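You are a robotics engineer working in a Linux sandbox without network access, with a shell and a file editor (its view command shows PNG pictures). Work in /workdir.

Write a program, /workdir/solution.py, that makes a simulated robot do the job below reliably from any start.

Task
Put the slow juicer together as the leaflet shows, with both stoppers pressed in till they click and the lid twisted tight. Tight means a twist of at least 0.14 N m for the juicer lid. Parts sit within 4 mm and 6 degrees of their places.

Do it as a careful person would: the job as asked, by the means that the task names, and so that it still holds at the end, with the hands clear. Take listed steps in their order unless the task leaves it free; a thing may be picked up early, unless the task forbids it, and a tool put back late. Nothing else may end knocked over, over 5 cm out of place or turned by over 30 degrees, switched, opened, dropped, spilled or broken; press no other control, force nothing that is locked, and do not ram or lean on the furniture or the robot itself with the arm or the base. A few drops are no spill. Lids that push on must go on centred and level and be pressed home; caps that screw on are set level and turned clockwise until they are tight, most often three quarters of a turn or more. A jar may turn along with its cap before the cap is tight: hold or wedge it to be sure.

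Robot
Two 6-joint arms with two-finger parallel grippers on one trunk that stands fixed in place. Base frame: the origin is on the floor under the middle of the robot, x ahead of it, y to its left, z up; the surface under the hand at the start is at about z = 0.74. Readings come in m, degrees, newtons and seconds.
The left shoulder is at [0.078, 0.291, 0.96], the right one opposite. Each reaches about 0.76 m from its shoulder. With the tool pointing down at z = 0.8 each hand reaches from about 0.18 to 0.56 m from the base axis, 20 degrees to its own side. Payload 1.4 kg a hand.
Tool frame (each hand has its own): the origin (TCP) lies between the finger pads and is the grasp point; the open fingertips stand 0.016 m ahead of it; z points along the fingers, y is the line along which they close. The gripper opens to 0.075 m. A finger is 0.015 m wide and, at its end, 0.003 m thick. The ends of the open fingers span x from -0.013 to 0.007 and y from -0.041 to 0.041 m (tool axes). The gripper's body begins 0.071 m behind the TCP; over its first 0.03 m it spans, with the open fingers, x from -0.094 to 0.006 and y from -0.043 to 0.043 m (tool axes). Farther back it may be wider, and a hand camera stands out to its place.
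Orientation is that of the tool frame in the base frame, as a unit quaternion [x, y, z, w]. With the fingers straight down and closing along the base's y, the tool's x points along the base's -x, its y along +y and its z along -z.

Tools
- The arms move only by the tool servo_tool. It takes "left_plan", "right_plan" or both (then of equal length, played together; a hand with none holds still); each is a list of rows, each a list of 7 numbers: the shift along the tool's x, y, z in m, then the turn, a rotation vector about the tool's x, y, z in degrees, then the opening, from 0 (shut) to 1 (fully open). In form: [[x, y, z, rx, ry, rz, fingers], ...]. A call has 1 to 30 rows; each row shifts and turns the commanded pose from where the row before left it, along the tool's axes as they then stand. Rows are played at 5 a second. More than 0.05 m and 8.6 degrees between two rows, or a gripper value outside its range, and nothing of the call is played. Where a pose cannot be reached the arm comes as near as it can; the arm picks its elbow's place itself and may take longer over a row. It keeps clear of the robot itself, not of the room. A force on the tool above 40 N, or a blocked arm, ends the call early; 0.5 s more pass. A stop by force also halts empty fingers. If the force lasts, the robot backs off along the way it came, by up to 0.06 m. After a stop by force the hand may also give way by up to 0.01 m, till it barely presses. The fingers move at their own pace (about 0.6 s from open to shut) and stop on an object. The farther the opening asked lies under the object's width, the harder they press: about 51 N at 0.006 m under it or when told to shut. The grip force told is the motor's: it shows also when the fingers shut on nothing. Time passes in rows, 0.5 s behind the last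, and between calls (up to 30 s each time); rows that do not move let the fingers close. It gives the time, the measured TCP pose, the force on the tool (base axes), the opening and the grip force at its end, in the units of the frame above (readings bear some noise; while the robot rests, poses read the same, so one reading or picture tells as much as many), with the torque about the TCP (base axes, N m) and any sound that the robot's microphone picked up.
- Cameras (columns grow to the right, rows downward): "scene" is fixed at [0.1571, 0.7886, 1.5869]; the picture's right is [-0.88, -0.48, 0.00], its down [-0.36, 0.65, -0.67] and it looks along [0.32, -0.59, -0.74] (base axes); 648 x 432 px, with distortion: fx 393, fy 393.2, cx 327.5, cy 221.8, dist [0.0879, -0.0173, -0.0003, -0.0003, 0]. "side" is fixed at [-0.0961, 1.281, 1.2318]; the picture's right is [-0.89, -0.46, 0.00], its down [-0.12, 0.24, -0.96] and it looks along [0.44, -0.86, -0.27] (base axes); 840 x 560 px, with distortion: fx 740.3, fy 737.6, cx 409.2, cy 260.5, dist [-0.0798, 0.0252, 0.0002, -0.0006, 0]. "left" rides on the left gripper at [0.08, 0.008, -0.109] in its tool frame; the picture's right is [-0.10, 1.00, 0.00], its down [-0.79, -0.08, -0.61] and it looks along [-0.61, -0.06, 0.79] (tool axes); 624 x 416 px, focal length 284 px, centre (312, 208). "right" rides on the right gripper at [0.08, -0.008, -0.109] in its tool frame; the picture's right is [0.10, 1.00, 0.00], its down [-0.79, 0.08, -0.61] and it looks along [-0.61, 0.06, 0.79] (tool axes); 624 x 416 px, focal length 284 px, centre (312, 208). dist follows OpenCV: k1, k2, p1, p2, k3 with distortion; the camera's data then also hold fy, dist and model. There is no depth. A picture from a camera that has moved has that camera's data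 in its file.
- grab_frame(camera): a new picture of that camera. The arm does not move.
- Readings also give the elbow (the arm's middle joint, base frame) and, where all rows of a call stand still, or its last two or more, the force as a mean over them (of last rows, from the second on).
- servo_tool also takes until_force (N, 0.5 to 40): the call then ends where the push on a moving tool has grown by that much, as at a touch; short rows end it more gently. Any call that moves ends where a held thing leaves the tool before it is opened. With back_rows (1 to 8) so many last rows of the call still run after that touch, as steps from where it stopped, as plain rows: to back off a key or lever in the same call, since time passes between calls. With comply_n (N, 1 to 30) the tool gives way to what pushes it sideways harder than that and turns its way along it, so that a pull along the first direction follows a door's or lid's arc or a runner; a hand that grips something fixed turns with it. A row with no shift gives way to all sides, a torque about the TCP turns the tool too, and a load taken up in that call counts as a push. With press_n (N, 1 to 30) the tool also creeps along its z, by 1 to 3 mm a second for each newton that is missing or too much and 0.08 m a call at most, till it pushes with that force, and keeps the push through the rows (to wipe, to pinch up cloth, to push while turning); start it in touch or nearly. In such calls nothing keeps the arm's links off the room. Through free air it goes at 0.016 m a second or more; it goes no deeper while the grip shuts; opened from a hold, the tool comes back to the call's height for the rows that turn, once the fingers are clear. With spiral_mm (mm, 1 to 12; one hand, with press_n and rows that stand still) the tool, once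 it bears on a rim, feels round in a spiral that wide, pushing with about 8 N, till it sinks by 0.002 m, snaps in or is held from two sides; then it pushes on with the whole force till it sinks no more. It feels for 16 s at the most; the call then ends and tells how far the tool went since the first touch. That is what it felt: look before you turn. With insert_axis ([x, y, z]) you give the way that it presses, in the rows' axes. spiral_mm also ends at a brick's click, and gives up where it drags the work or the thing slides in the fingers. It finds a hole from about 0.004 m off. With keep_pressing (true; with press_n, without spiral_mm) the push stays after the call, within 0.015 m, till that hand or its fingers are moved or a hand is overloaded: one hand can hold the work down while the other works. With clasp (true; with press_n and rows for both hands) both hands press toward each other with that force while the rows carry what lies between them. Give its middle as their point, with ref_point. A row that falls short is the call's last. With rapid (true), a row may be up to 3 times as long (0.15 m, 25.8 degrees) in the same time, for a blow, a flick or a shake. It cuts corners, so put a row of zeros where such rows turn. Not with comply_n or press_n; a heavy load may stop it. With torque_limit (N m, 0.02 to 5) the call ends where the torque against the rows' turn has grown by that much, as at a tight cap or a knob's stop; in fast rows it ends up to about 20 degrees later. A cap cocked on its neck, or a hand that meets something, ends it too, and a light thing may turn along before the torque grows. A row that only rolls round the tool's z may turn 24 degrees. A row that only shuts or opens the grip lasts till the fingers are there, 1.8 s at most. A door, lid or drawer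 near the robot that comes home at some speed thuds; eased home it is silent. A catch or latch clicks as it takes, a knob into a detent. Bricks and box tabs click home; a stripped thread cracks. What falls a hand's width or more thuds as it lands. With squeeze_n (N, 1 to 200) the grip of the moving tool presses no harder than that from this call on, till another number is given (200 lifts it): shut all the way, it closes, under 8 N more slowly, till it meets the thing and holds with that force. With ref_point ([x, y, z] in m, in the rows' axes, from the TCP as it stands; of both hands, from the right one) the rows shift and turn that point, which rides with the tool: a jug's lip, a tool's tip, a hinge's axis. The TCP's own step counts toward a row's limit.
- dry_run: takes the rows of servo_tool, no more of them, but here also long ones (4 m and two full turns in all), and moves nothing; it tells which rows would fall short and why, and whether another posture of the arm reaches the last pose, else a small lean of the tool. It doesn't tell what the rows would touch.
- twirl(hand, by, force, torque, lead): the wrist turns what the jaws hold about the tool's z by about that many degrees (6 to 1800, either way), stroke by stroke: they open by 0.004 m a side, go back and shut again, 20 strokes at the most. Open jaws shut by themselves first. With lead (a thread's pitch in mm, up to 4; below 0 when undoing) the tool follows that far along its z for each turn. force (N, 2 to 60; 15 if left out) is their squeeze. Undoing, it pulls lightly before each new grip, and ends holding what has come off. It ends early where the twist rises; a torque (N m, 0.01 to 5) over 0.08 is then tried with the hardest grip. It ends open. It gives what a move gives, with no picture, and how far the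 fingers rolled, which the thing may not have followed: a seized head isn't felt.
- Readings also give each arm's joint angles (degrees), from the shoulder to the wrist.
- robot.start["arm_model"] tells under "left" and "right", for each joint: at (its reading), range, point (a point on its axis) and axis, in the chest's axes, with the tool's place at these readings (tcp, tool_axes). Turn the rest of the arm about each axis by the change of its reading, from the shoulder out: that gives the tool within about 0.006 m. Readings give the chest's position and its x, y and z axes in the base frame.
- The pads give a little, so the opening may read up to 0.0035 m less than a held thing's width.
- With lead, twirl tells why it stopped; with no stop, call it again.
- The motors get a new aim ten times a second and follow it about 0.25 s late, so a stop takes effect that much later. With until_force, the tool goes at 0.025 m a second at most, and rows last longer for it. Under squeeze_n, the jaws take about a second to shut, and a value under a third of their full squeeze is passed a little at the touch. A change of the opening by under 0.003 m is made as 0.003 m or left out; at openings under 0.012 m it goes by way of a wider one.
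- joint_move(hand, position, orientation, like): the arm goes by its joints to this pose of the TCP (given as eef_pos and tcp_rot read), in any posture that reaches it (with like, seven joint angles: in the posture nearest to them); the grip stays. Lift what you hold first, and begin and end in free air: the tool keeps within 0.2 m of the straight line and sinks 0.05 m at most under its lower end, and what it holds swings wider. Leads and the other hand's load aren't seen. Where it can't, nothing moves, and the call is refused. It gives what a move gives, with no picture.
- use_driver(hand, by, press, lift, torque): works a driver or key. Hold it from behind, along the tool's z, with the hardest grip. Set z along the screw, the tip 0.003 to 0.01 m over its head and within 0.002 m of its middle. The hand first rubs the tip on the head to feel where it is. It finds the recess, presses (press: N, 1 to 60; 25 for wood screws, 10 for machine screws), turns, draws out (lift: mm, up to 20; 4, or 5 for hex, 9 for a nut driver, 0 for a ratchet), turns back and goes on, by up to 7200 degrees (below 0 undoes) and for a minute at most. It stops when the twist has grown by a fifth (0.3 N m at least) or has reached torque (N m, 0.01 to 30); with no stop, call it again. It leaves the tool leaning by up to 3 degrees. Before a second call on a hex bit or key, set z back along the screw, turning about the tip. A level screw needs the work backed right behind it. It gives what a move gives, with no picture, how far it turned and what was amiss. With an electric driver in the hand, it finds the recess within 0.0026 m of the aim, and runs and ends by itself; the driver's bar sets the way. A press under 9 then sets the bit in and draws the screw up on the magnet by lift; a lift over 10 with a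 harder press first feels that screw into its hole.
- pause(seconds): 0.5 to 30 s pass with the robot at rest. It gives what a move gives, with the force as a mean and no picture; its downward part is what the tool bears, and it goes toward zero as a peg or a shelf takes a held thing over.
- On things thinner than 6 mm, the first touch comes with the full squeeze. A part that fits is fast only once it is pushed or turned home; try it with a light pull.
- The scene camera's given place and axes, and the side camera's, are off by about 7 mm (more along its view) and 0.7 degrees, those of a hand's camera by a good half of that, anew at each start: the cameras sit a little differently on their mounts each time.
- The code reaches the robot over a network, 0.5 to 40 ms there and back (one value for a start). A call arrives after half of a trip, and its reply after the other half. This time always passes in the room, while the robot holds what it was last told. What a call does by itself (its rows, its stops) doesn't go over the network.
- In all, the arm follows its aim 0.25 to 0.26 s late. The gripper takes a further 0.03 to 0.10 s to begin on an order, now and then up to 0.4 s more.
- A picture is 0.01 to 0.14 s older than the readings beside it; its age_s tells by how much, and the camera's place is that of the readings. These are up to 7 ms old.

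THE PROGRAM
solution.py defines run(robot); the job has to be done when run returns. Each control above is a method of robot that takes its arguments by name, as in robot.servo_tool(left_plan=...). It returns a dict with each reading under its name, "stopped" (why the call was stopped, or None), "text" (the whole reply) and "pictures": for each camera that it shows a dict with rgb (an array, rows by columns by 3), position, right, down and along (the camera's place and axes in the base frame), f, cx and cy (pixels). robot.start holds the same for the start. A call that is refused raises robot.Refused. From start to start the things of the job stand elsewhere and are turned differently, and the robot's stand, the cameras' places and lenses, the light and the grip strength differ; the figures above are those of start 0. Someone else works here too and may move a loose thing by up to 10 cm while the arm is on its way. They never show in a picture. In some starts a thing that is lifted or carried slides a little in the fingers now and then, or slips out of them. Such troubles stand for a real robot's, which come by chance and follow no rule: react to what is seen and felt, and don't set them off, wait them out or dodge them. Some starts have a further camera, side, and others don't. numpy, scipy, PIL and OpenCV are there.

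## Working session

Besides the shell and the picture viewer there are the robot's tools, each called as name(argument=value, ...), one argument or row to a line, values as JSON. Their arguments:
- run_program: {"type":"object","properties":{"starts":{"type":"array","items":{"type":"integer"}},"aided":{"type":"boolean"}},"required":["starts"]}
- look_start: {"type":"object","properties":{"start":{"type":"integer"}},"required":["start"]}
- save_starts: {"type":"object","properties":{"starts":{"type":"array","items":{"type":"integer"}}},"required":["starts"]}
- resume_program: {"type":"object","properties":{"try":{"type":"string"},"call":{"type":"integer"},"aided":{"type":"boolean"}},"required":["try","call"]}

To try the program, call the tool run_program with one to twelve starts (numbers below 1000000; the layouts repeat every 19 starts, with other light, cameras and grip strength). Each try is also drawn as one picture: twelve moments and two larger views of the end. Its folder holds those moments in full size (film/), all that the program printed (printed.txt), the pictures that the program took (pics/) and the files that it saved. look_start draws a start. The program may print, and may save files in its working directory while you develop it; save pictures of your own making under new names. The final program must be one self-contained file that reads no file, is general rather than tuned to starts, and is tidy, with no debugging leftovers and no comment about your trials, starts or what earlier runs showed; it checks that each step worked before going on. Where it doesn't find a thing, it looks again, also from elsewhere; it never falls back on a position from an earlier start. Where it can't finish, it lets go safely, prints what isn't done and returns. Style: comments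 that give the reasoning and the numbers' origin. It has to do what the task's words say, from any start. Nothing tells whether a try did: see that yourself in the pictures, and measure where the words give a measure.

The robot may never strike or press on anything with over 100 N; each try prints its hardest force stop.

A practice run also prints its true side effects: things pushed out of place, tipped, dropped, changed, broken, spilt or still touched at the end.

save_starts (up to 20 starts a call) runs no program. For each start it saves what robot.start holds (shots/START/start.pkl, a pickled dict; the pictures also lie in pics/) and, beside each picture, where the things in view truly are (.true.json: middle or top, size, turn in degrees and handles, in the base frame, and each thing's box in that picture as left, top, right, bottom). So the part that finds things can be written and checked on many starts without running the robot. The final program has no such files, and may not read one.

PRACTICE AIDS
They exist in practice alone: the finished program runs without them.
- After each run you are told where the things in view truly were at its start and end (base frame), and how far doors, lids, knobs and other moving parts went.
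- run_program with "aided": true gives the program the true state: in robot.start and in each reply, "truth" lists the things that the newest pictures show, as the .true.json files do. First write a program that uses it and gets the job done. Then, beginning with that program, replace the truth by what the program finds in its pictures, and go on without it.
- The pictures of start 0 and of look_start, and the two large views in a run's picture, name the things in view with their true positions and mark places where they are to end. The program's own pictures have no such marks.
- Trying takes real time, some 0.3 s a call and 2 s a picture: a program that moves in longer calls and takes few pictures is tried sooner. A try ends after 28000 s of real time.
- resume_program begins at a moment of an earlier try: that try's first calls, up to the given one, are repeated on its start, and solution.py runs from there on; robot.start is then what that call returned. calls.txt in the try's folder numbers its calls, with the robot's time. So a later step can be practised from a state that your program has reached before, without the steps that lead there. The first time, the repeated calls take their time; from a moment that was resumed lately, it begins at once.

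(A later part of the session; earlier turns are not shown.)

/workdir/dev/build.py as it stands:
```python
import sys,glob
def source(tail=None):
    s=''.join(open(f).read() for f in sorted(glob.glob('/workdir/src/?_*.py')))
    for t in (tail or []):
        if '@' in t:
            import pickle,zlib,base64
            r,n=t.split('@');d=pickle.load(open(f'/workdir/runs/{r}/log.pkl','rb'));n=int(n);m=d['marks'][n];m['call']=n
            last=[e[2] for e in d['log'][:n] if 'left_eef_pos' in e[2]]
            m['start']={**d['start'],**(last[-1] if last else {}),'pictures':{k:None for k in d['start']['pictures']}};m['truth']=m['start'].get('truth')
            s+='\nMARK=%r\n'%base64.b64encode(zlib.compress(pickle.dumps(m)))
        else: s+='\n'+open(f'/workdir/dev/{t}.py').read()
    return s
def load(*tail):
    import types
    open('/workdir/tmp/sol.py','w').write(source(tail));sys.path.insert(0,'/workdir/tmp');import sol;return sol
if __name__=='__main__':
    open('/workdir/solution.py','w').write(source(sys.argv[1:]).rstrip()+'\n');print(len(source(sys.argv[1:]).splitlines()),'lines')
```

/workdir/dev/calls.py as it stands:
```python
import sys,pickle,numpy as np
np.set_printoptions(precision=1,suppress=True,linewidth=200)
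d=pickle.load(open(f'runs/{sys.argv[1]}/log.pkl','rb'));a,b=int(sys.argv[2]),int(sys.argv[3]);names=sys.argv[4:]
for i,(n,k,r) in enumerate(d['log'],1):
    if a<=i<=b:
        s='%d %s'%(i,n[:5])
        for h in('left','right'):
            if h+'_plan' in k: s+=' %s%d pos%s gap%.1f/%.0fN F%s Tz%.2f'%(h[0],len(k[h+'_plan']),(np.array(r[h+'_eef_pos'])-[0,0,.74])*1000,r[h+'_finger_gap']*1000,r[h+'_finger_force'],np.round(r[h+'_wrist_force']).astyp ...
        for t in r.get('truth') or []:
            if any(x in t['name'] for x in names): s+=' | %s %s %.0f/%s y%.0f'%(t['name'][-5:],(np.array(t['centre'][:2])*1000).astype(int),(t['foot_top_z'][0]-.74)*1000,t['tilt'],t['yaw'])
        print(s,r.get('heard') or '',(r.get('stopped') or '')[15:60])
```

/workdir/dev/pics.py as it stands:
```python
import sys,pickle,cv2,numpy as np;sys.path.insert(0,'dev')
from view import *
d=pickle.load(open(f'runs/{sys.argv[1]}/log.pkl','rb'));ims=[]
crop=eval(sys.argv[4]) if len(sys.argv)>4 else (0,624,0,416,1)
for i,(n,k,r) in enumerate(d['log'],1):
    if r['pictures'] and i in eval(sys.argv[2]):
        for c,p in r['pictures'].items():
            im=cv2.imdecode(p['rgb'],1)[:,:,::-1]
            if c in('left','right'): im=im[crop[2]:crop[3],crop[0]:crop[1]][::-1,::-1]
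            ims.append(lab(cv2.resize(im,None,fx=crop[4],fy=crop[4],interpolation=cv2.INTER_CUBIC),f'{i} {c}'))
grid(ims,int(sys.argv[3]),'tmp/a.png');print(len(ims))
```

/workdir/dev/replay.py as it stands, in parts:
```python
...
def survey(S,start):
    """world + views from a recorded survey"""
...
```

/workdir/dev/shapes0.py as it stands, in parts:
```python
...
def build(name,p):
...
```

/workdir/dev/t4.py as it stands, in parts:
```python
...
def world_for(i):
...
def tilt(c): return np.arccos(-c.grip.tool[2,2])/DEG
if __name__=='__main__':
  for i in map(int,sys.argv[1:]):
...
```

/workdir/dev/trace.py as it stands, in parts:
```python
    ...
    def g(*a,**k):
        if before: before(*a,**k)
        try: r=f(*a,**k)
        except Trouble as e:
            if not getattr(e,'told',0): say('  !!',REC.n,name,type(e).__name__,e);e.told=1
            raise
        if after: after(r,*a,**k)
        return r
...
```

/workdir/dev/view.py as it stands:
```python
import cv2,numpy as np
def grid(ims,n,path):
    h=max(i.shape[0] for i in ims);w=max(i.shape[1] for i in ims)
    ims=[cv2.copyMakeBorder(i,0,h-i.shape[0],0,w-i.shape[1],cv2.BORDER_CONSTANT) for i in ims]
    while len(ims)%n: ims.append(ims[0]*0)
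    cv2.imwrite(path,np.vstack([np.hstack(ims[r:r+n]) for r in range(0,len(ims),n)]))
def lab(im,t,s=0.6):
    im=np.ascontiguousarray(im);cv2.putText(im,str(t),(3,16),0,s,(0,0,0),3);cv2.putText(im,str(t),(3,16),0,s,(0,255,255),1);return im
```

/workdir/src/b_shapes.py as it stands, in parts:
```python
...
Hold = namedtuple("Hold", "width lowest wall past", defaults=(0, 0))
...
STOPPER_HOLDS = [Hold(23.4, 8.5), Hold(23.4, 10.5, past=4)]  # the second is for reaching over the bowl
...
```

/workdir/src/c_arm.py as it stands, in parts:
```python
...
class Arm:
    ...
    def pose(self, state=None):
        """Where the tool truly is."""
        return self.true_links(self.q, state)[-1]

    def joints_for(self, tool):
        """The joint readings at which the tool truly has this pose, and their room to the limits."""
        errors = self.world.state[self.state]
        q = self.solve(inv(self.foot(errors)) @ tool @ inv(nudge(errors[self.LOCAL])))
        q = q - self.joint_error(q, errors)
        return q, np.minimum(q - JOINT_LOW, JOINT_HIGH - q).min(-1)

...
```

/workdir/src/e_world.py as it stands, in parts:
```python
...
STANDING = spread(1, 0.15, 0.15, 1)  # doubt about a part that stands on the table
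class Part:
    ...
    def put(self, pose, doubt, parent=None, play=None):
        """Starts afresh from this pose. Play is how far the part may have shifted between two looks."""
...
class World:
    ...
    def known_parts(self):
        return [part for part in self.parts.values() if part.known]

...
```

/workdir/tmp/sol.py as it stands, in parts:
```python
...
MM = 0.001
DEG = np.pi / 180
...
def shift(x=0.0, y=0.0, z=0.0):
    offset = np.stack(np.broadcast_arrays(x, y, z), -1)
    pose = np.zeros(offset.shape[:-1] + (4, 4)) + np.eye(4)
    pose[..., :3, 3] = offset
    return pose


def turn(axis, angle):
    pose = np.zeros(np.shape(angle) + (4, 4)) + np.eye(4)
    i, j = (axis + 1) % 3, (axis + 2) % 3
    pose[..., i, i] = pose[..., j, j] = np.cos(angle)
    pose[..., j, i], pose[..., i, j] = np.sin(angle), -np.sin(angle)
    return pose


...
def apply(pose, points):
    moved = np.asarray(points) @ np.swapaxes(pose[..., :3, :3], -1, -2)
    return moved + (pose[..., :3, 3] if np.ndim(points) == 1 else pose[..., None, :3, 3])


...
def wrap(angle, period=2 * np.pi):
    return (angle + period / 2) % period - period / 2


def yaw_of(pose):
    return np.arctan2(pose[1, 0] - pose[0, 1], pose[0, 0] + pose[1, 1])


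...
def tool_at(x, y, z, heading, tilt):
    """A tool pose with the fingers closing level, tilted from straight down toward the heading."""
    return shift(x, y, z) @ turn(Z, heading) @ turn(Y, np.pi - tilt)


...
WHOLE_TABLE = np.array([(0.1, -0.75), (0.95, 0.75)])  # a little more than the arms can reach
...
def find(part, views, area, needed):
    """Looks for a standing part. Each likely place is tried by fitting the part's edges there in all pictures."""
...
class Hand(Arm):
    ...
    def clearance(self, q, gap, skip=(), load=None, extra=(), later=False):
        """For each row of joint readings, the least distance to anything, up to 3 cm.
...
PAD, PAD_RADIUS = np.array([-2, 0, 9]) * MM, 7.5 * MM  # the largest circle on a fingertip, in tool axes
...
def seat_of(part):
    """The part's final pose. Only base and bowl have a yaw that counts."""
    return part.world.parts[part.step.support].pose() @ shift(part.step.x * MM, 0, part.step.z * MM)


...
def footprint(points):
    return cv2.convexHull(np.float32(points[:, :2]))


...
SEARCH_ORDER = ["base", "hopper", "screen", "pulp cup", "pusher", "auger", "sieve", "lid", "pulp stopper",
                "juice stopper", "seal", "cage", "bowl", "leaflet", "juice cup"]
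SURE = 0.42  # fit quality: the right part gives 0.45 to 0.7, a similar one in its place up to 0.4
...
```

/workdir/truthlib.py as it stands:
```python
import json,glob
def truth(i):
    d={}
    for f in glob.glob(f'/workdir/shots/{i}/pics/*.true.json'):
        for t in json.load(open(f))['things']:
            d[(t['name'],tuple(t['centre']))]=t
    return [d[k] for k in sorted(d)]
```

run_program(
  starts=[41,42,46,48,49,50,52,54],
  aided=true,
)

```text
start 41: the program did not end by itself; ended at 54 s after 38 calls; force stops 0; side effects: none; picture: runs/025_start41/film.png
truly, at the start (base frame, m): juicer base middle [0.591, 0.053, 0.818], turned 81.0 degrees; juice cup middle [0.537, -0.389, 0.783], turned 9.0 degrees; pulp cup middle [0.364, 0.409, 0.783], turned 143.0 degrees; cup sieve middle [0.365, 0.072, 0.752], turned 155.0 degrees; juicer bowl middle [0.635, 0.39, 0.769], turned 83.0 degrees; shaft seal middle [0.396, 0.172, 0.744], turned 93.0 degrees; wiper cage middle [0.472, 0.267, 0.773], turned 1.0 degrees; juicing screen middle [0.488, 0.419, 0.779], turned -59.0 degrees; auger middle [0.411, -0.051, 0.784], turned -10.0 degrees; hopper middle [0.674, -0.428, 0.762], turned 18.0 degrees; pusher middle [0.482, -0.238, 0.788], turned -87.0 degrees; spout stopper middle [0.457, 0.132, 0.75], turned 123.0 degrees; spout stopper middle [0.37, -0.132, 0.75], turned 34.0 degrees; juicer lid middle [0.655, -0.26, 0.792], turned 88.0 degrees
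truly, at the end (base frame, m): juicer base middle [0.591, 0.053, 0.818], turned 81.0 degrees; juice cup middle [0.537, -0.389, 0.783], turned 9.0 degrees; pulp cup middle [0.364, 0.409, 0.783], turned 143.0 degrees; cup sieve middle [0.365, 0.072, 0.752], turned 155.0 degrees; juicer bowl middle [0.635, 0.39, 0.769], turned 83.0 degrees; shaft seal middle [0.396, 0.172, 0.744], turned 93.0 degrees; wiper cage middle [0.472, 0.267, 0.773], turned 1.0 degrees; juicing screen middle [0.488, 0.419, 0.779], turned -59.0 degrees; auger middle [0.411, -0.051, 0.784], turned -10.0 degrees; hopper middle [0.674, -0.428, 0.762], turned 18.0 degrees; pusher middle [0.482, -0.238, 0.788], turned -87.0 degrees; spout stopper middle [0.457, 0.132, 0.75], turned 123.0 degrees; spout stopper middle [0.37, -0.132, 0.75], turned 34.0 degrees; juicer lid middle [0.655, -0.26, 0.792], turned 88.0 degrees

start 42: the program ran to its end; ended at 175 s after 118 calls; force stops 0; side effects: none; picture: runs/025_start42/film.png
truly, at the start (base frame, m): juicer base middle [0.497, 0.002, 0.818], turned -98.0 degrees; juice cup middle [0.268, -0.164, 0.783], turned -89.0 degrees; pulp cup middle [0.318, 0.107, 0.783], turned 165.0 degrees; cup sieve middle [0.341, -0.293, 0.752], turned -97.0 degrees; juicer bowl middle [0.554, 0.313, 0.769], turned -12.0 degrees; shaft seal middle [0.315, -0.086, 0.744], turned 168.0 degrees; wiper cage middle [0.353, 0.253, 0.773], turned -81.0 degrees; juicing screen middle [0.342, 0.417, 0.779], turned 113.0 degrees; auger middle [0.495, -0.375, 0.784], turned -95.0 degrees; hopper middle [0.27, -0.387, 0.762], turned -87.0 degrees; pusher middle [0.289, -0.016, 0.788], turned 177.0 degrees; spout stopper middle [0.371, -0.071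, 0.75], turned 48.0 degrees; spout stopper middle [0.367, -0.119, 0.75], turned -19.0 degrees; juicer lid middle [0.512, -0.252, 0.792], turned 100.0 degrees
truly, at the end (base frame, m): juicer base middle [0.497, 0.002, 0.818], turned -98.0 degrees; juice cup middle [0.269, -0.164, 0.783], turned -92.0 degrees; pulp cup middle [0.319, 0.107, 0.783], turned 168.0 degrees; cup sieve middle [0.343, -0.293, 0.752], turned -97.0 degrees; juicer bowl middle [0.554, 0.313, 0.769], turned -12.0 degrees; shaft seal middle [0.315, -0.086, 0.744], turned 168.0 degrees; wiper cage middle [0.353, 0.253, 0.773], turned -81.0 degrees; auger middle [0.495, -0.375, 0.784], turned -95.0 degrees; hopper middle [0.27, -0.387, 0.762], turned -87.0 degrees; pusher middle [0.289, -0.016, 0.788], turned 177.0 degrees; spout stopper middle [0.371, -0.071, 0.75], turned 48.0 degrees; spout stopper middle [0.367, -0.119, 0.75], turned -19.0 degrees; juicer lid middle [0.512, -0.252, 0.792], turned 100.0 degrees; juicer leaflet middle [0.77, -0.183, 0.873], turned -82.0 degrees
CRASH Traceback (most recent call last):
  File "solution.py", line 1791, in run
    else: _run(REC)
          ~~~~^^^^^
  File "solution.py", line 1814, in _run
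    c=Carry(0,W.arms[a],grips[g],HEADINGS[h],0,spot);hand=c.hand;t0=true_of(REC,p)['centre'];stage='take'
                                                                    ~~~~~~~~~~~~~~^^^^^^^^^^
TypeError: 'NoneType' object is not subscriptable


calls 118 real 236 cpu 46

start 46: the program ran to its end; ended at 934 s after 828 calls; force stops 0; side effects: none; picture: runs/025_start46/film.png
truly, at the start (base frame, m): juicer base middle [0.456, 0.019, 0.818], turned -65.0 degrees; juice cup middle [0.344, -0.51, 0.783], turned 75.0 degrees; pulp cup middle [0.259, 0.089, 0.783], turned -17.0 degrees; cup sieve middle [0.255, -0.06, 0.752], turned -23.0 degrees; juicer bowl middle [0.59, 0.328, 0.769], turned -89.0 degrees; shaft seal middle [0.216, 0.021, 0.744], turned 12.0 degrees; wiper cage middle [0.252, 0.265, 0.773], turned 131.0 degrees; juicing screen middle [0.421, 0.32, 0.779], turned 70.0 degrees; auger middle [0.394, -0.393, 0.784], turned -71.0 degrees; hopper middle [0.521, -0.418, 0.762], turned -48.0 degrees; pusher middle [0.249, -0.227, 0.788], turned -7.0 degrees; spout stopper middle [0.184, -0.056, 0.75], turned -20.0 degrees; spout stopper middle [0.225, -0.409, 0.75], turned -111.0 degrees; juicer lid middle [0.414, -0.248, 0.792], turned 77.0 degrees
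truly, at the end (base frame, m): juicer base middle [0.456, 0.019, 0.818], turned -65.0 degrees; juice cup middle [0.346, -0.515, 0.783], turned 74.0 degrees; pulp cup middle [0.264, 0.093, 0.783], turned -16.0 degrees; cup sieve middle [0.257, -0.062, 0.752], turned -23.0 degrees; juicer bowl middle [0.59, 0.328, 0.769], turned -89.0 degrees; shaft seal middle [0.237, 0.007, 0.744], turned 92.0 degrees; wiper cage middle [0.255, 0.27, 0.773], turned 131.0 degrees; juicing screen middle [0.421, 0.318, 0.779], turned 74.0 degrees; auger middle [0.395, -0.393, 0.784], turned -71.0 degrees; hopper middle [0.524, -0.419, 0.762], turned -50.0 degrees; pusher middle [0.249, -0.226, 0.788], turned -7.0 degrees; spout stopper middle [0.183, -0.056, 0.75], turned -20.0 degrees; spout stopper middle [0.225, -0.409, 0.75], turned -111.0 degrees; juicer lid middle [0.413, -0.196, 0.792], turned 74.0 degrees
369 n12 seal  down held1 tcp57 moved[ 21. -14.] foot0 tilt180
carries 29

calls 828 real 824 cpu 102

start 48: the program did not end by itself; ended at 54 s after 38 calls; force stops 0; side effects: none; picture: runs/025_start48/film.png
truly, at the start (base frame, m): juicer base middle [0.549, 0.17, 0.818], turned 5.0 degrees; juice cup middle [0.407, -0.197, 0.783], turned -62.0 degrees; pulp cup middle [0.318, 0.246, 0.783], turned -34.0 degrees; cup sieve middle [0.344, 0.061, 0.752], turned -75.0 degrees; juicer bowl middle [0.53, 0.393, 0.769], turned -171.0 degrees; shaft seal middle [0.366, -0.106, 0.744], turned 148.0 degrees; wiper cage middle [0.331, 0.37, 0.773], turned 70.0 degrees; juicing screen middle [0.335, 0.601, 0.779], turned -145.0 degrees; auger middle [0.405, -0.358, 0.784], turned -77.0 degrees; hopper middle [0.548, -0.307, 0.762], turned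 -163.0 degrees; pusher middle [0.374, -0.03, 0.788], turned -5.0 degrees; spout stopper middle [0.555, 0.052, 0.75], turned -156.0 degrees; spout stopper middle [0.476, 0.017, 0.75], turned 45.0 degrees; juicer lid middle [0.533, -0.142, 0.792], turned 14.0 degrees
truly, at the end (base frame, m): juicer base middle [0.549, 0.17, 0.818], turned 5.0 degrees; juice cup middle [0.407, -0.197, 0.783], turned -62.0 degrees; pulp cup middle [0.318, 0.246, 0.783], turned -34.0 degrees; cup sieve middle [0.344, 0.061, 0.752], turned -75.0 degrees; juicer bowl middle [0.53, 0.393, 0.769], turned -171.0 degrees; shaft seal middle [0.366, -0.106, 0.744], turned 148.0 degrees; wiper cage middle [0.331, 0.37, 0.773], turned 70.0 degrees; juicing screen middle [0.335, 0.601, 0.779], turned -145.0 degrees; auger middle [0.405, -0.358, 0.784], turned -77.0 degrees; hopper middle [0.548, -0.307, 0.762], turned -163.0 degrees; pusher middle [0.374, -0.03, 0.788], turned -5.0 degrees; spout stopper middle [0.555, 0.052, 0.75], turned -156.0 degrees; spout stopper middle [0.476, 0.017, 0.75], turned 45.0 degrees; juicer lid middle [0.533, -0.142, 0.792], turned 14.0 degrees

start 49: the program ran to its end; ended at 899 s after 805 calls; force stops 0; side effects: none; picture: runs/025_start49/film.png
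truly, at the start (base frame, m): juicer base middle [0.501, 0.04, 0.818], turned -89.0 degrees; juice cup middle [0.355, -0.394, 0.783], turned -177.0 degrees; pulp cup middle [0.367, 0.052, 0.783], turned -112.0 degrees; cup sieve middle [0.373, -0.115, 0.752], turned 153.0 degrees; juicer bowl middle [0.577, 0.321, 0.769], turned -111.0 degrees; shaft seal middle [0.282, 0.148, 0.744], turned 118.0 degrees; wiper cage middle [0.342, 0.299, 0.773], turned -119.0 degrees; juicing screen middle [0.376, 0.461, 0.779], turned -4.0 degrees; auger middle [0.301, -0.22, 0.784], turned 60.0 degrees; hopper middle [0.564, -0.391, 0.762], turned 162.0 degrees; pusher middle [0.275, -0.052, 0.788], turned -124.0 degrees; spout stopper middle [0.388, -0.201, 0.75], turned -2.0 degrees; spout stopper middle [0.271, -0.118, 0.75], turned -99.0 degrees; juicer lid middle [0.541, -0.208, 0.792], turned 24.0 degrees
truly, at the end (base frame, m): juicer base middle [0.501, 0.04, 0.818], turned -89.0 degrees; juice cup middle [0.364, -0.397, 0.783], turned -180.0 degrees; pulp cup middle [0.367, 0.051, 0.783], turned -114.0 degrees; cup sieve middle [0.376, -0.119, 0.752], turned 154.0 degrees; juicer bowl middle [0.577, 0.321, 0.769], turned -111.0 degrees; shaft seal middle [0.306, 0.136, 0.744], turned 9.0 degrees; wiper cage middle [0.343, 0.299, 0.773], turned -119.0 degrees; juicing screen middle [0.4, 0.392, 0.779], turned 3.0 degrees; auger middle [0.3, -0.219, 0.784], turned 60.0 degrees; hopper middle [0.566, -0.393, 0.762], turned 155.0 degrees; pusher middle [0.241, -0.104, 0.762], turned -113.0 degrees; spout stopper middle [0.384, -0.203, 0.75], turned -2.0 degrees; spout stopper middle [0.271, -0.118, 0.75], turned -99.0 degrees; juicer lid middle [0.544, -0.208, 0.792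], turned 24.0 degrees
239 n8 pusher  down held1 tcp127 moved[-34. -52.] foot-6 tilt84
359 n12 seal  take held1 tcp56 moved[ 24. -12.] foot0 tilt180
454 n16 screen  up held1 tcp183 moved[ 24. -70.] foot0 tilt0
carries 29

calls 805 real 820 cpu 115

start 50: the program ran to its end; ended at 833 s after 758 calls; force stops 0; side effects: jc pulp is still touched; picture: runs/025_start50/film.png
truly, at the start (base frame, m): juicer base middle [0.57, 0.14, 0.818], turned -90.0 degrees; juice cup middle [0.439, -0.19, 0.783], turned -37.0 degrees; pulp cup middle [0.704, 0.134, 0.783], turned 145.0 degrees; cup sieve middle [0.416, 0.179, 0.752], turned 39.0 degrees; juicer bowl middle [0.615, 0.454, 0.769], turned -61.0 degrees; shaft seal middle [0.438, -0.082, 0.744], turned -57.0 degrees; wiper cage middle [0.416, 0.394, 0.773], turned -73.0 degrees; juicing screen middle [0.433, 0.543, 0.779], turned -90.0 degrees; auger middle [0.445, 0.022, 0.784], turned -72.0 degrees; hopper middle [0.653, -0.35, 0.762], turned 143.0 degrees; pusher middle [0.36, -0.238, 0.788], turned -87.0 degrees; spout stopper middle [0.522, -0.13, 0.75], turned 103.0 degrees; spout stopper middle [0.325, -0.167, 0.75], turned 29.0 degrees; juicer lid middle [0.639, -0.101, 0.792], turned -82.0 degrees
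truly, at the end (base frame, m): juicer base middle [0.57, 0.14, 0.818], turned -90.0 degrees; juice cup middle [0.45, -0.185, 0.783], turned -40.0 degrees; pulp cup middle [0.7, 0.135, 0.783], turned 145.0 degrees; cup sieve middle [0.417, 0.172, 0.752], turned 39.0 degrees; juicer bowl middle [0.615, 0.454, 0.769], turned -61.0 degrees; shaft seal middle [0.435, -0.085, 0.744], turned -56.0 degrees; wiper cage middle [0.417, 0.393, 0.773], turned -74.0 degrees; juicing screen middle [0.433, 0.543, 0.779], turned -95.0 degrees; auger middle [0.445, 0.02, 0.784], turned -72.0 degrees; hopper middle [0.658, -0.35, 0.762], turned 145.0 degrees; pusher middle [0.359, -0.238, 0.788], turned -87.0 degrees; spout stopper middle [0.52, -0.131, 0.75], turned 104.0 degrees; spout stopper middle [0.325, -0.167, 0.75], turned 29.0 degrees; juicer lid middle [0.644, -0.1, 0.792], turned -83.0 degrees; juicer leaflet middle [0.895, -0.109, 0.873], turned -92.0 degrees
carries 26

calls 758 real 786 cpu 107

start 52: the program ran to its end; ended at 1041 s after 897 calls; force stops 0; side effects: none; picture: runs/025_start52/film.png
truly, at the start (base frame, m): juicer base middle [0.471, 0.059, 0.818], turned -86.0 degrees; juice cup middle [0.349, -0.299, 0.783], turned 127.0 degrees; pulp cup middle [0.234, 0.154, 0.783], turned 73.0 degrees; cup sieve middle [0.318, -0.031, 0.752], turned 171.0 degrees; juicer bowl middle [0.694, 0.221, 0.769], turned 48.0 degrees; shaft seal middle [0.45, -0.119, 0.744], turned 96.0 degrees; wiper cage middle [0.377, 0.28, 0.773], turned -72.0 degrees; juicing screen middle [0.423, 0.473, 0.779], turned -110.0 degrees; auger middle [0.397, -0.2, 0.784], turned -20.0 degrees; hopper middle [0.556, -0.367, 0.762], turned -18.0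 degrees; pusher middle [0.299, -0.181, 0.788], turned -103.0 degrees; spout stopper middle [0.339, -0.124, 0.75], turned -73.0 degrees; spout stopper middle [0.422, -0.273, 0.75], turned -126.0 degrees; juicer lid middle [0.567, -0.202, 0.792], turned 99.0 degrees
truly, at the end (base frame, m): juicer base middle [0.471, 0.059, 0.818], turned -86.0 degrees; juice cup middle [0.35, -0.293, 0.783], turned 127.0 degrees; pulp cup middle [0.236, 0.15, 0.783], turned 72.0 degrees; cup sieve middle [0.324, -0.037, 0.752], turned 171.0 degrees; juicer bowl middle [0.694, 0.221, 0.769], turned 48.0 degrees; shaft seal middle [0.447, -0.117, 0.744], turned 98.0 degrees; wiper cage middle [0.378, 0.279, 0.773], turned -72.0 degrees; juicing screen middle [0.425, 0.476, 0.779], turned -111.0 degrees; auger middle [0.397, -0.2, 0.784], turned -17.0 degrees; hopper middle [0.559, -0.366, 0.762], turned -19.0 degrees; pusher middle [0.295, -0.182, 0.788], turned -103.0 degrees; spout stopper middle [0.338, -0.123, 0.75], turned -72.0 degrees; spout stopper middle [0.422, -0.273, 0.75], turned -126.0 degrees; juicer lid middle [0.57, -0.203, 0.792], turned 99.0 degrees
carries 32

calls 897 real 946 cpu 126

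start 54: the program ran to its end; ended at 1005 s after 908 calls; force stops 0; side effects: none; picture: runs/025_start54/film.png
truly, at the start (base frame, m): juicer base middle [0.583, 0.209, 0.818], turned 116.0 degrees; juice cup middle [0.268, -0.335, 0.783], turned -148.0 degrees; pulp cup middle [0.351, 0.226, 0.783], turned -70.0 degrees; cup sieve middle [0.262, 0.163, 0.752], turned 82.0 degrees; juicer bowl middle [0.623, 0.468, 0.769], turned 154.0 degrees; shaft seal middle [0.294, 0.09, 0.744], turned -56.0 degrees; wiper cage middle [0.326, 0.377, 0.773], turned -5.0 degrees; juicing screen middle [0.311, 0.542, 0.779], turned -179.0 degrees; auger middle [0.37, 0.022, 0.784], turned 108.0 degrees; hopper middle [0.453, -0.31, 0.762], turned -52.0 degrees; pusher middle [0.259, -0.014, 0.788], turned 37.0 degrees; spout stopper middle [0.342, -0.217, 0.75], turned -1.0 degrees; spout stopper middle [0.301, -0.172, 0.75], turned -12.0 degrees; juicer lid middle [0.503, -0.12, 0.792], turned 125.0 degrees
truly, at the end (base frame, m): juicer base middle [0.583, 0.209, 0.818], turned 116.0 degrees; juice cup middle [0.272, -0.331, 0.783], turned -156.0 degrees; pulp cup middle [0.356, 0.226, 0.783], turned -60.0 degrees; cup sieve middle [0.263, 0.168, 0.752], turned 82.0 degrees; juicer bowl middle [0.623, 0.468, 0.769], turned 154.0 degrees; shaft seal middle [0.293, 0.088, 0.744], turned -58.0 degrees; wiper cage middle [0.324, 0.377, 0.773], turned -4.0 degrees; juicing screen middle [0.313, 0.543, 0.779], turned -172.0 degrees; auger middle [0.372, 0.023, 0.784], turned 108.0 degrees; hopper middle [0.455, -0.31, 0.762], turned -48.0 degrees; pusher middle [0.258, -0.018, 0.788], turned 37.0 degrees; spout stopper middle [0.339, -0.218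, 0.75], turned -1.0 degrees; spout stopper middle [0.301, -0.172, 0.75], turned -12.0 degrees; juicer lid middle [0.504, -0.118, 0.792], turned 126.0 degrees
carries 32

calls 908 real 910 cpu 114
```

```bash
cd /workdir && cat runs/025_start41/printed.txt | tail -5; ls runs/025_start41; free -m; cat /sys/fs/cgroup/memory.events 2>/dev/null; cat > dev/t15.py <<'E'
from replay import *
import build,time,resource;S=build.load('aid');from sol import *
rss=lambda:resource.getrusage(0).ru_maxrss//1024
W,views,truth=survey_=__import__('replay').survey(S,22);print('views',rss())
for n in SEARCH_ORDER:
    t=time.process_time();r=find(W.parts[n],views,WHOLE_TABLE,SURE);print(n,r,rss(),'%.1f'%(time.process_time()-t),end='; ')
E
cd dev && OMP_NUM_THREADS=1 timeout 300 python3 t15.py
```

```text
calls.txt
film
film.png
pics
printed.txt
solution.py
               total        used        free      shared  buff/cache   available
Mem:            3984         358        3266          13         589        3626
Swap:              0           0           0
views 173
base True 436 2.7; hopper True 478 1.2; screen True 482 1.3; pulp cup True 539 1.5; pusher True 539 1.5; auger True 545 1.5; sieve True 545 1.5; lid True 545 1.1; pulp stopper True 545 1.8; juice stopper True 545 1.6; seal True 545 1.5; cage True 545 2.9; bowl True 545 2.8; leaflet True 545 4.2; juice cup True 579 1.7; 
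```

```bash
cd /workdir && grep -h -E "^T |!!|SLIP" runs/025_start*/trace.txt | cut -c1-150; tail -5 runs/025_start50/trace.txt | cut -c1-200
```

```text
  !! 344 confirm Lost the lid isn't where it was
SLIP 347 n11 lid  take held0 tcp143 moved[0. 0.] foot0 tilt0
  !! 366 bring Lost a part has slipped out of the fingers
SLIP 369 n12 seal  down held1 tcp57 moved[ 21. -14.] foot0 tilt180
  !! 236 bring Lost a part has slipped out of the fingers
SLIP 239 n8 pusher  down held1 tcp127 moved[-34. -52.] foot-6 tilt84
  !! 356 take Lost a part has slipped out of the fingers
SLIP 359 n12 seal  take held1 tcp56 moved[ 24. -12.] foot0 tilt180
SLIP 454 n16 screen  up held1 tcp183 moved[ 24. -70.] foot0 tilt0
  !! 75 take Trouble the left hand doesn't get to the pulp cup
T the left hand doesn't get to the pulp cup
  !! 668 take Trouble the left hand doesn't get to the pulp cup
T the left hand doesn't get to the pulp cup
  !! 758 take Trouble the left hand doesn't get to the pulp cup
T the left hand doesn't get to the pulp cup
    look 750 q0.80 n97 j21 L1  at[704. 138.   0.] err[ 2  0 -2] foot0 tilt0 gap21.6
    look 752 q0.83 n115 j11 L1  at[702. 138.   0.] err[ 0  0 -2] foot0 tilt0 gap21.6
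    look 755 q0.83 n107 j5 L1  at[702. 139.   0.] err[ 0  0 -2] foot0 tilt0 gap21.6
  !! 758 take Trouble the left hand doesn't get to the pulp cup
T the left hand doesn't get to the pulp cup
```

```bash
cd /workdir && cat > dev/t16.py <<'E'
from t4 import *
ims=[]
for i in map(int,sys.argv[1:]):
    W=world_for(i);im=np.full((560,760,3),255,np.uint8);px=lambda p:np.int32(np.c_[380-p[:,1]*580,560-p[:,0]*580])
    for p in W.known_parts():
        cv2.polylines(im,[px(footprint(apply(p.pose(),p.shape.skin))[:,0])],True,(0,0,0),1,cv2.LINE_AA)
        cv2.putText(im,p.name[:7],tuple((px(p.pose()[None,:2,3])[0]-[18,0]).tolist()),0,.35,(200,0,0),1,cv2.LINE_AA)
    for n in('pulp cup','juice cup'):
        cv2.circle(im,tuple(px(seat_of(W.parts[n])[None,:2,3])[0].tolist()),16,(0,0,0) if n[0]=='p' else (0,180,0),2)
    for h in W.arms:
        for r in(.49,.62,.72): cv2.circle(im,tuple(px(h.shoulder[None,:2])[0].tolist()),int(r*580),(150,150,255),1)
    cv2.putText(im,str(i),(10,25),0,.8,(0,0,0),2);ims.append(im[:480,60:700])
    print(i,{n:(np.round(W.parts[n].pose()[:2,3]*1000).astype(int).tolist(),int(yaw_of(W.parts[n].pose())/DEG)) for n in('base','bowl','pulp cup')})
cv2.imwrite('/workdir/tmp/a.png',np.hstack(ims))
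E
cd dev && OMP_NUM_THREADS=1 timeout 300 python3 t16.py 9 13 15
```

```text
9 {'base': ([570, -10], -90), 'bowl': ([739, 330], 42), 'pulp cup': ([751, 2], 51)}
13 {'base': ([570, -10], -90), 'bowl': ([807, 211], 78), 'pulp cup': ([355, 111], -87)}
15 {'base': ([621, 42], 1), 'bowl': ([712, 285], 178), 'pulp cup': ([326, -199], -99)}
```

View /workdir/tmp/a.png

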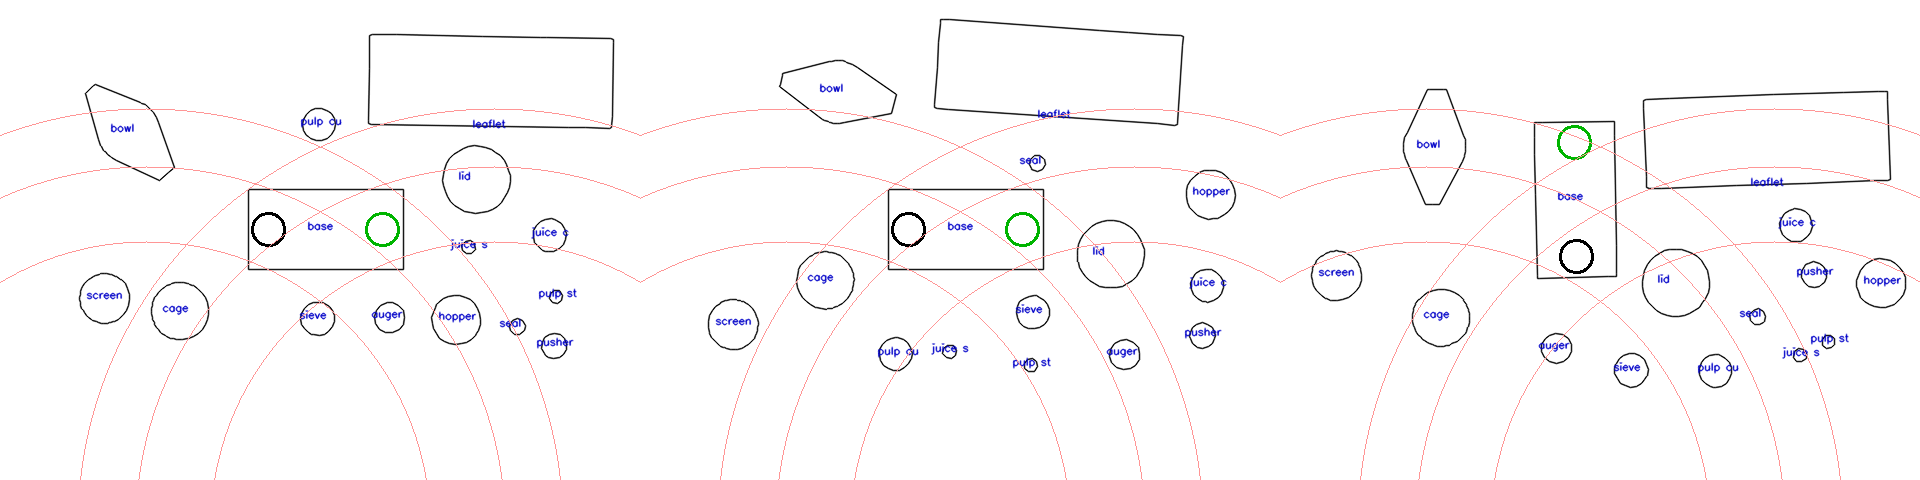

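```bash
cd /workdir && cat > dev/t17.py <<'E'
from t4 import *
def scan(W,name,pose,holds,spare,tag):
    p=W.parts[name]
    for hand in W.arms:
      for hold in holds:
        width,lowest,wall,past=np.array(hold)*MM
        T,H,O=(g.ravel() for g in np.meshgrid(np.arange(-80,96,2.5)*DEG,np.arange(0,360,2.5)*DEG,sorted({-wall,wall})))
        tools=pose@turn(Z,H-yaw_of(pose))@tool_at(past,O,lowest+PAD_RADIUS*(abs(np.cos(T))+abs(np.sin(T))),0,T)@shift(*-PAD)
        q,room=hand.joints_for(tools);i=np.flatnonzero(room>-3*DEG)
        if not len(i): print(tag,hand.name,hold,'no reach');continue
        c=hand.clearance(q[i],min(width+2*spare,.075),skip=[p],extra=[(p.shape,pose)],later=True)
        s=np.minimum(c/MM,room[i]/DEG+1);k=s.argmax()
        print(tag,hand.name,tuple(hold),'n%d'%(s>1).sum(),'clear %.1f room %.1f tilt %.0f head %.0f'%(c[k]/MM,room[i][k]/DEG,T[i][k]/DEG,wrap(H[i][k])/DEG),np.round(q[i][k]/DEG))
if __name__=='__main__':
    W=world_for(9);scan(W,'pulp cup',W.parts['pulp cup'].pose(),[Hold(56.5,63),Hold(56.5,70,0,-4),Hold(56.5,74,0,-6)],6*MM,'9')
    W=world_for(13);scan(W,'bowl',W.parts['bowl'].pose(),[Hold(3,39,52.6),Hold(3,48,52.6,-4)],9*MM,'13')
    W=world_for(15);p=W.parts['juice cup'];scan(W,'juice cup',seat_of(p),[Hold(56.5,63),Hold(56.5,72,0,-4),Hold(3,74,26.8)],4*MM,'15c')
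    p.put(seat_of(p),STANDING);p=W.parts['sieve'];scan(W,'sieve',seat_of(p),[Hold(57.6,15),Hold(57.6,17,0,-4)],4*MM,'15s')
    for n in('pulp cup','sieve','bowl','cage','screen','auger'): W.parts[n].put(seat_of(W.parts[n]),STANDING)
    p=W.parts['juice stopper'];scan(W,p.name,seat_of(p),STOPPER_HOLDS,4*MM,'15t')
E
cd dev && OMP_NUM_THREADS=1 timeout 500 python3 t17.py
```

```text
9 left (56.5, 63, 0, 0) n0 clear 0.6 room 1.3 tilt 70 head -30 [22. 88. 23. -2. 82. -3.]
9 left (56.5, 70, 0, -4) n7 clear 5.5 room 7.2 tilt 70 head -33 [21. 84. 29. -4. 79. -4.]
9 left (56.5, 74, 0, -6) n18 clear 5.5 room 7.9 tilt 70 head -35 [20. 83. 30. -3. 76. -5.]
9 right (56.5, 63, 0, 0) n0 clear -6.2 room 2.4 tilt 72 head 35 [21. 88. 24. -6. 76. -4.]
9 right (56.5, 70, 0, -4) n2 clear 5.5 room 4.7 tilt 70 head 33 [21. 85. 27. -3. 79. -4.]
9 right (56.5, 74, 0, -6) n8 clear 5.5 room 8.2 tilt 70 head 33 [21. 83. 30. -4. 79. -4.]
13 left (3, 39, 52.6, 0) n0 clear -6.5 room -1.8 tilt 68 head -38 [  4.  91.  20.   5.  59. -14.]
13 left (3, 48, 52.6, -4) n40 clear 2.1 room 4.0 tilt 65 head 5 [ 5. 86. 26.  3. 99.  4.]
13 right Hold(width=3, lowest=39, wall=52.6, past=0) no reach
13 right Hold(width=3, lowest=48, wall=52.6, past=-4) no reach
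15c left (56.5, 63, 0, 0) n0 clear -3.8 room 1.9 tilt 55 head -35 [18. 80. 24. 21. 76. -9.]
15c left (56.5, 72, 0, -4) n0 clear 0.2 room 15.2 tilt 58 head -38 [ 18.  73.  37.  13.  73. -11.]
15c left (3, 74, 26.8, 0) n1 clear 1.0 room 3.7 tilt 55 head -25 [18. 78. 26. 21. 84. -4.]
15c right (56.5, 63, 0, 0) n0 clear -7.8 room 22.1 tilt 75 head 38 [ 25.  79.  44. -18.  78.  -3.]
15c right (56.5, 72, 0, -4) n0 clear -7.3 room 0.3 tilt 65 head 38 [25. 84. 22.  9. 79. -5.]
15c right (3, 74, 26.8, 0) n0 clear -6.1 room 3.3 tilt 65 head 18 [27. 82. 25.  7. 99.  4.]
15s left (57.6, 15, 0, 0) n1 clear 1.0 room 4.7 tilt 58 head -40 [ 17.  77.  27.  20.  71. -12.]
15s left (57.6, 17, 0, -4) n3 clear 1.0 room 20.1 tilt 68 head -52 [ 14.  73.  42.   2.  54. -17.]
15s right (57.6, 15, 0, 0) n0 clear 0.0 room 4.6 tilt 68 head 38 [25. 81. 27.  4. 78. -5.]
15s right (57.6, 17, 0, -4) n0 clear 0.5 room 8.2 tilt 68 head 40 [24. 79. 30.  3. 75. -6.]
15t left (23.4, 8.5, 0, 0) n0 clear 0.5 room 17.2 tilt 95 head -72 [  8.  83.  39. -44.  26.  10.]
15t left (23.4, 10.5, 0, 4) n0 clear 0.5 room 2.5 tilt 80 head -72 [ 10.  80.  25.   6.  29. -18.]
15t right (23.4, 8.5, 0, 0) n0 clear 0.0 room -1.1 tilt 88 head 70 [ 17.  87.  21. -15.  37.  -3.]
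15t right (23.4, 10.5, 0, 4) n0 clear -4.5 room 8.4 tilt 90 head 67 [ 18.  84.  30. -25.  40.   0.]
```

```bash
cd /workdir && for s in 40 46 43; do echo "-- $s"; grep -A14 "== .* seal" runs/024_start$s/trace.txt | cut -c1-150 | grep -v "look 1" | head -16; done
```

```text
-- 40
== 143 seal right tilt15 cost7.3 
   [147]  {'the right forearm leant on something, up to 10 N': ''}
   [149]  {'the right forearm leant on something, up to 15 N': ''}
   [150]  {'the right forearm leant on something, up to 12 N': ''}
   [152]  {'the right forearm leant on something, up to 7 N': ''}
   [153]  {'the right forearm leant on something, up to 6 N': ''}
   [154]  {'the right forearm leant on something, up to 4 N': ''}
   [155]  {'the right forearm leant on something, up to 12 N': ''}
   [156]  {'the right forearm leant on something, up to 6 N': ''}
    held 157 q0.65 n48 j3 L1  at[ 220. -116.   38.] err[ 0 -2 -2] foot39 tilt0 gap24.1
    held 160 q0.75 n55 j0 L0S  off[ 1.3  0.  71.1] lean0 err[-2  0 -3] foot202 tilt1 gap24.1
    held 163 q0.72 n55 j0 L0S  off[-0.1 -0.9 34.6] lean0 err[-1  0 -3] foot165 tilt1 gap24.1
--
== 176 seal right tilt25 cost2.0 
    held 187 q0.58 n48 j2 L1  off[ 1.1  0.4 67.5] lean3 err[ 0  0 -1] foot196 tilt5 gap26.5
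    held 189 q0.56 n47 j1 L1  off[ 0.4 -0.5 69.2] lean0 err[ 0  1 -1] foot199 tilt2 gap26.5
-- 46
== 152 seal left tilt15 cost6.7 
    held 163 q0.68 n54 j3 L1  at[211.  20.  37.] err[-2  0 -1] foot37 tilt0 gap24.6
    held 165 q0.45 n53 j2 L1  off[-0.4 -1.9 69.8] lean1 err[ 0  0 -2] foot200 tilt1 gap24.6
    held 168 q0.44 n51 j1 L1  off[ 0.   0.1 36.3] lean1 err[ 0  0 -2] foot166 tilt1 gap24.6
    held 172 q0.47 n45 j1 L1  off[ 0.8 -0.2 23.2] lean0 err[ 0  1 -2] foot154 tilt1 gap24.6
  descend 172 True aside [0. 0.] F [2. 0. 2.]
  finished 177 True  off[-3.1 -0.4 14.3] lean1 err[ -4   2 -12] foot154 tilt2 F [ 2. -0. 27.] T [13.6  6.5 -1.9]
  moved 181 seal False
== 181 seal left tilt25 cost2.0 
  !! 188 confirm Lost the seal isn't where it was
  !! 215 seek Trouble the seal is nowhere to be seen standing
END the seal is nowhere to be seen standing
-- 43
== 172 seal left tilt15 cost7.4 
    held 183 q0.49 n52 j2 L1  at[189. -25.  39.] err[-1  0 -2] foot40 tilt0 gap24.6
    held 185 q0.49 n51 j1 L1  off[-0.3  1.  73.3] lean1 err[ 1  1 -2] foot204 tilt0 gap24.6
    held 188 q0.51 n51 j1 L1  off[-0.5 -0.2 35.9] lean0 err[ 1  1 -3] foot166 tilt1 gap24.6
    held 192 q0.51 n49 j0 L1  off[ 0.8  0.1 23. ] lean0 err[ 1  1 -3] foot154 tilt1 gap24.6
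  descend 192 True aside [0. 0.] F [0. 1. 1.]
  finished 196 True  off[-1.7 -0.3 17.7] lean0 err[-2  0 -8] foot154 tilt2 F [-2.  2. 25.] T [11.7  1.9 -1.7]
    look 200 q0.73 n47 j12 L1  off[ 0.4  0.5 22.9] lean1 err[ 1  1 -3] foot154 tilt2 gap37.8
  moved 200 seal False
== 200 seal left tilt25 cost2.9 
    look 202 q0.76 n62 j7 L1  off[ 0.3 -0.2 25.4] lean1 err[0 0 0] foot154 tilt2 gap45.9
    look 204 q0.77 n67 j2 L1  off[ 0.3 -0.2 25.5] lean2 err[0 0 0] foot154 tilt2 gap45.9
    look 207 q0.71 n72 j1 L1  off[ 0.3 -0.2 25.2] lean2 err[0 0 0] foot154 tilt2 gap45.9
    held 211 q0.49 n49 j6 L1  off[ 1.9 -0.9 67.8] lean2 err[ 1  0 -1] foot197 tilt2 gap24.6
    held 213 q0.53 n48 j5 L1  off[ 2.2 -0.9 71.6] lean1 err[ 2 -1 -2] foot201 tilt1 gap24.6
    held 216 q0.55 n49 j2 L1  off[ 0.1 -0.5 36.1] lean0 err[ 2  0 -3] foot166 tilt2 gap24.6
```

```bash
cd /workdir && python3 dev/calls.py 024_start46 170 178 seal | cut -c1-150; python3 dev/calls.py 024_start43 191 197 seal | cut -c1-150; python3 dev/calls.py 024_start43 218 228 seal | cut -c1-150; python3 - <<'E'
import pickle,numpy as np
np.set_printoptions(precision=2,suppress=True)
for run,cs in (('024_start46',(174,175,176,177)),('024_start43',(194,195,196,223,224,225)),('024_start40',(147,149))):
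    d=pickle.load(open(f'/workdir/runs/{run}/log.pkl','rb'))
    for c in cs:
        n,k,r=d['log'][c-1]
        for h in('left','right'):
            if h+'_plan' in k: print(run,c,r[h+'_wrist_force'],r[h+'_ft_torque'],r[h+'_joint angles'],r[h+'_eef_pos'])
E
python3 dev/pics.py 024_start46 "[172,181]" 2 "(150,470,60,380,2)"
```

```text
170 servo l3 pos[453.2  14.1 182.2] gap24.6/3N F[-3  2  0] Tz0.01 |  seal [457  18] 157/2 y149  
171 servo l3 pos[452.9  14.1 178.1] gap24.6/3N F[2 0 2] Tz0.05 |  seal [457  18] 154/1 y149  
172 grab_ |  seal [457  18] 154/1 y149  
173 servo l1 pos[452.7  14.4 177.7] gap26.0/34N F[-5  1  0] Tz0.14 |  seal [456  19] 154/1 y151  
174 servo l6 pos[451.5  12.7 176. ] gap26.4/32N F[ 1  1 13] Tz-0.09 |  seal [457  18] 154/1 y151  
175 servo l4 pos[451.2  12.3 174.8] gap26.4/32N F[-5  2 20] Tz0.22 |  seal [457  17] 154/1 y151  
176 servo l4 pos[449.8  12.9 173. ] gap26.4/32N F[-3  2 22] Tz0.14 |  seal [457  17] 154/2 y152  
177 servo l5 pos[449.2  14.2 169.2] gap26.4/32N F[ 2  0 27] Tz-0.19 |  seal [457  17] 154/2 y152  
178 servo l4 pos[451.4  10.5 178. ] gap26.4/32N F[-3  4  8] Tz0.01 |  seal [458  16] 155/2 y152  
191 servo l3 pos[490.6 110.7 172.7] gap24.6/5N F[0 1 1] Tz0.02 |  seal [490 109] 154/1 y-137  
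192 grab_ |  seal [490 109] 154/1 y-137  
193 servo l1 pos[490.1 110.  172.6] gap26.2/32N F[-2  1  0] Tz-0.03 |  seal [490 109] 153/1 y-136  
194 servo l6 pos[489.2 110.  170.4] gap26.7/29N F[ 4  1 18] Tz-0.18 |  seal [490 110] 154/2 y-136  
195 servo l4 pos[489.2 110.8 169.2] gap26.7/29N F[ 1  0 22] Tz-0.06 |  seal [490 110] 154/2 y-136  
196 servo l4 pos[488.1 110.4 167.4] gap26.7/28N F[-2  2 25] Tz-0.17 |  seal [490 110] 154/2 y-136  
197 servo l4 pos[489.1 108.6 172.5] gap26.7/29N F[3 2 6] Tz-0.10 |  seal [490 110] 154/2 y-136  
218 servo l3 pos[483.7 111.4 174. ] gap24.6/4N F[-1  1  1] Tz0.00 |  seal [487 111] 155/2 y-136  
219 servo l3 pos[485.3 110.8 171.3] gap27.0/8N F[2 0 5] Tz-0.04 |  seal [488 110] 153/1 y-136  
220 grab_ |  seal [488 110] 153/1 y-136  
221 servo l1 pos[485.3 111.  170.8] gap26.7/26N F[-5  1  2] Tz0.00 |  seal [489 110] 153/1 y-136  
222 servo l6 pos[485.8 110.7 166.7] gap26.7/26N F[-4  1 12] Tz-0.03 |  seal [490 110] 150/2 y-136  
223 servo l5 pos[486.  111.3 159.4] gap26.7/26N F[ 0  0 14] Tz-0.03 |  seal [490 110] 143/2 y-136  
224 servo l5 pos[485.2 111.  150.1] gap26.7/26N F[-1  0 15] Tz0.01 |  seal [489 110] 134/1 y-136  
225 servo l5 pos[484.5 112.3 144.5] gap26.7/26N F[ 0  0 14] Tz0.00 |  seal [489 110] 129/1 y-136  
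226 servo l5 pos[482.7 111.8 142.5] gap26.7/26N F[ 1  0 20] Tz-0.01 |  seal [489 110] 129/1 y-135  
227 servo l5 pos[481.  112.  140.2] gap26.7/26N F[-2  2 24] Tz-0.02 |  seal [489 110] 129/0 y-135  
228 servo l4 pos[485.6 109.8 145.2] gap26.7/26N F[-4  3  8] Tz-0.01 |  seal [489 110] 129/0 y-135  
024_start46 174 [1.1, 1.3, 13.4] [0.72, 0.33, -0.09] [25.5, 37.1, 0.0, 75.7, 57.9, 72.3, 107.8] [0.4515, 0.0127, 0.916]
024_start46 175 [-4.7, 2.2, 19.9] [0.83, -0.43, 0.22] [25.4, 37.2, 0.0, 76.1, 57.5, 71.7, 107.7] [0.4512, 0.0123, 0.9148]
024_start46 176 [-2.6, 2.5, 21.9] [0.6, 0.09, 0.14] [25.4, 37.1, 0.0, 76.7, 57.2, 71.8, 107.8] [0.4498, 0.0129, 0.913]
024_start46 177 [2.0, -0.2, 27.0] [1.36, 0.65, -0.19] [25.4, 37.2, 0.0, 77.3, 56.8, 71.9, 108.1] [0.4492, 0.0142, 0.9092]
024_start43 194 [3.7, 0.6, 17.5] [1.22, 0.61, -0.18] [13.1, 39.1, 0.0, 72.4, 64.9, 73.8, 104.1] [0.4892, 0.11, 0.9104]
024_start43 195 [0.6, 0.3, 21.9] [1.46, 0.4, -0.06] [13.1, 39.1, 0.0, 72.6, 64.7, 73.8, 104.0] [0.4892, 0.1108, 0.9092]
024_start43 196 [-2.2, 2.5, 25.2] [1.17, 0.19, -0.17] [13.1, 39.2, 0.0, 72.8, 64.7, 73.7, 104.1] [0.4881, 0.1104, 0.9074]
024_start43 223 [0.3, 0.1, 13.6] [-0.02, -0.02, -0.03] [24.4, 31.9, 0.0, 82.8, 41.1, 92.3, 3.6] [0.486, 0.1113, 0.8994]
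024_start43 224 [-0.6, 0.3, 15.1] [0.02, -0.05, 0.01] [24.5, 32.6, 0.0, 83.7, 39.9, 92.5, 3.6] [0.4852, 0.111, 0.8901]
024_start43 225 [0.2, -0.1, 13.9] [0.0, -0.09, 0.0] [24.4, 33.3, 0.0, 83.8, 39.8, 92.4, 3.7] [0.4845, 0.1123, 0.8845]
024_start40 147 [-0.5, -0.8, 1.9] [-0.05, 0.09, 0.05] [35.7, 31.4, 0.0, 117.6, 42.7, 80.9, 33.5] [0.2352, -0.1127, 0.7844]
024_start40 149 [-0.1, -1.5, 0.8] [0.02, -0.02, -0.03] [35.8, 33.6, 0.0, 119.0, 39.0, 80.9, 33.7] [0.2324, -0.1134, 0.7679]
2
```

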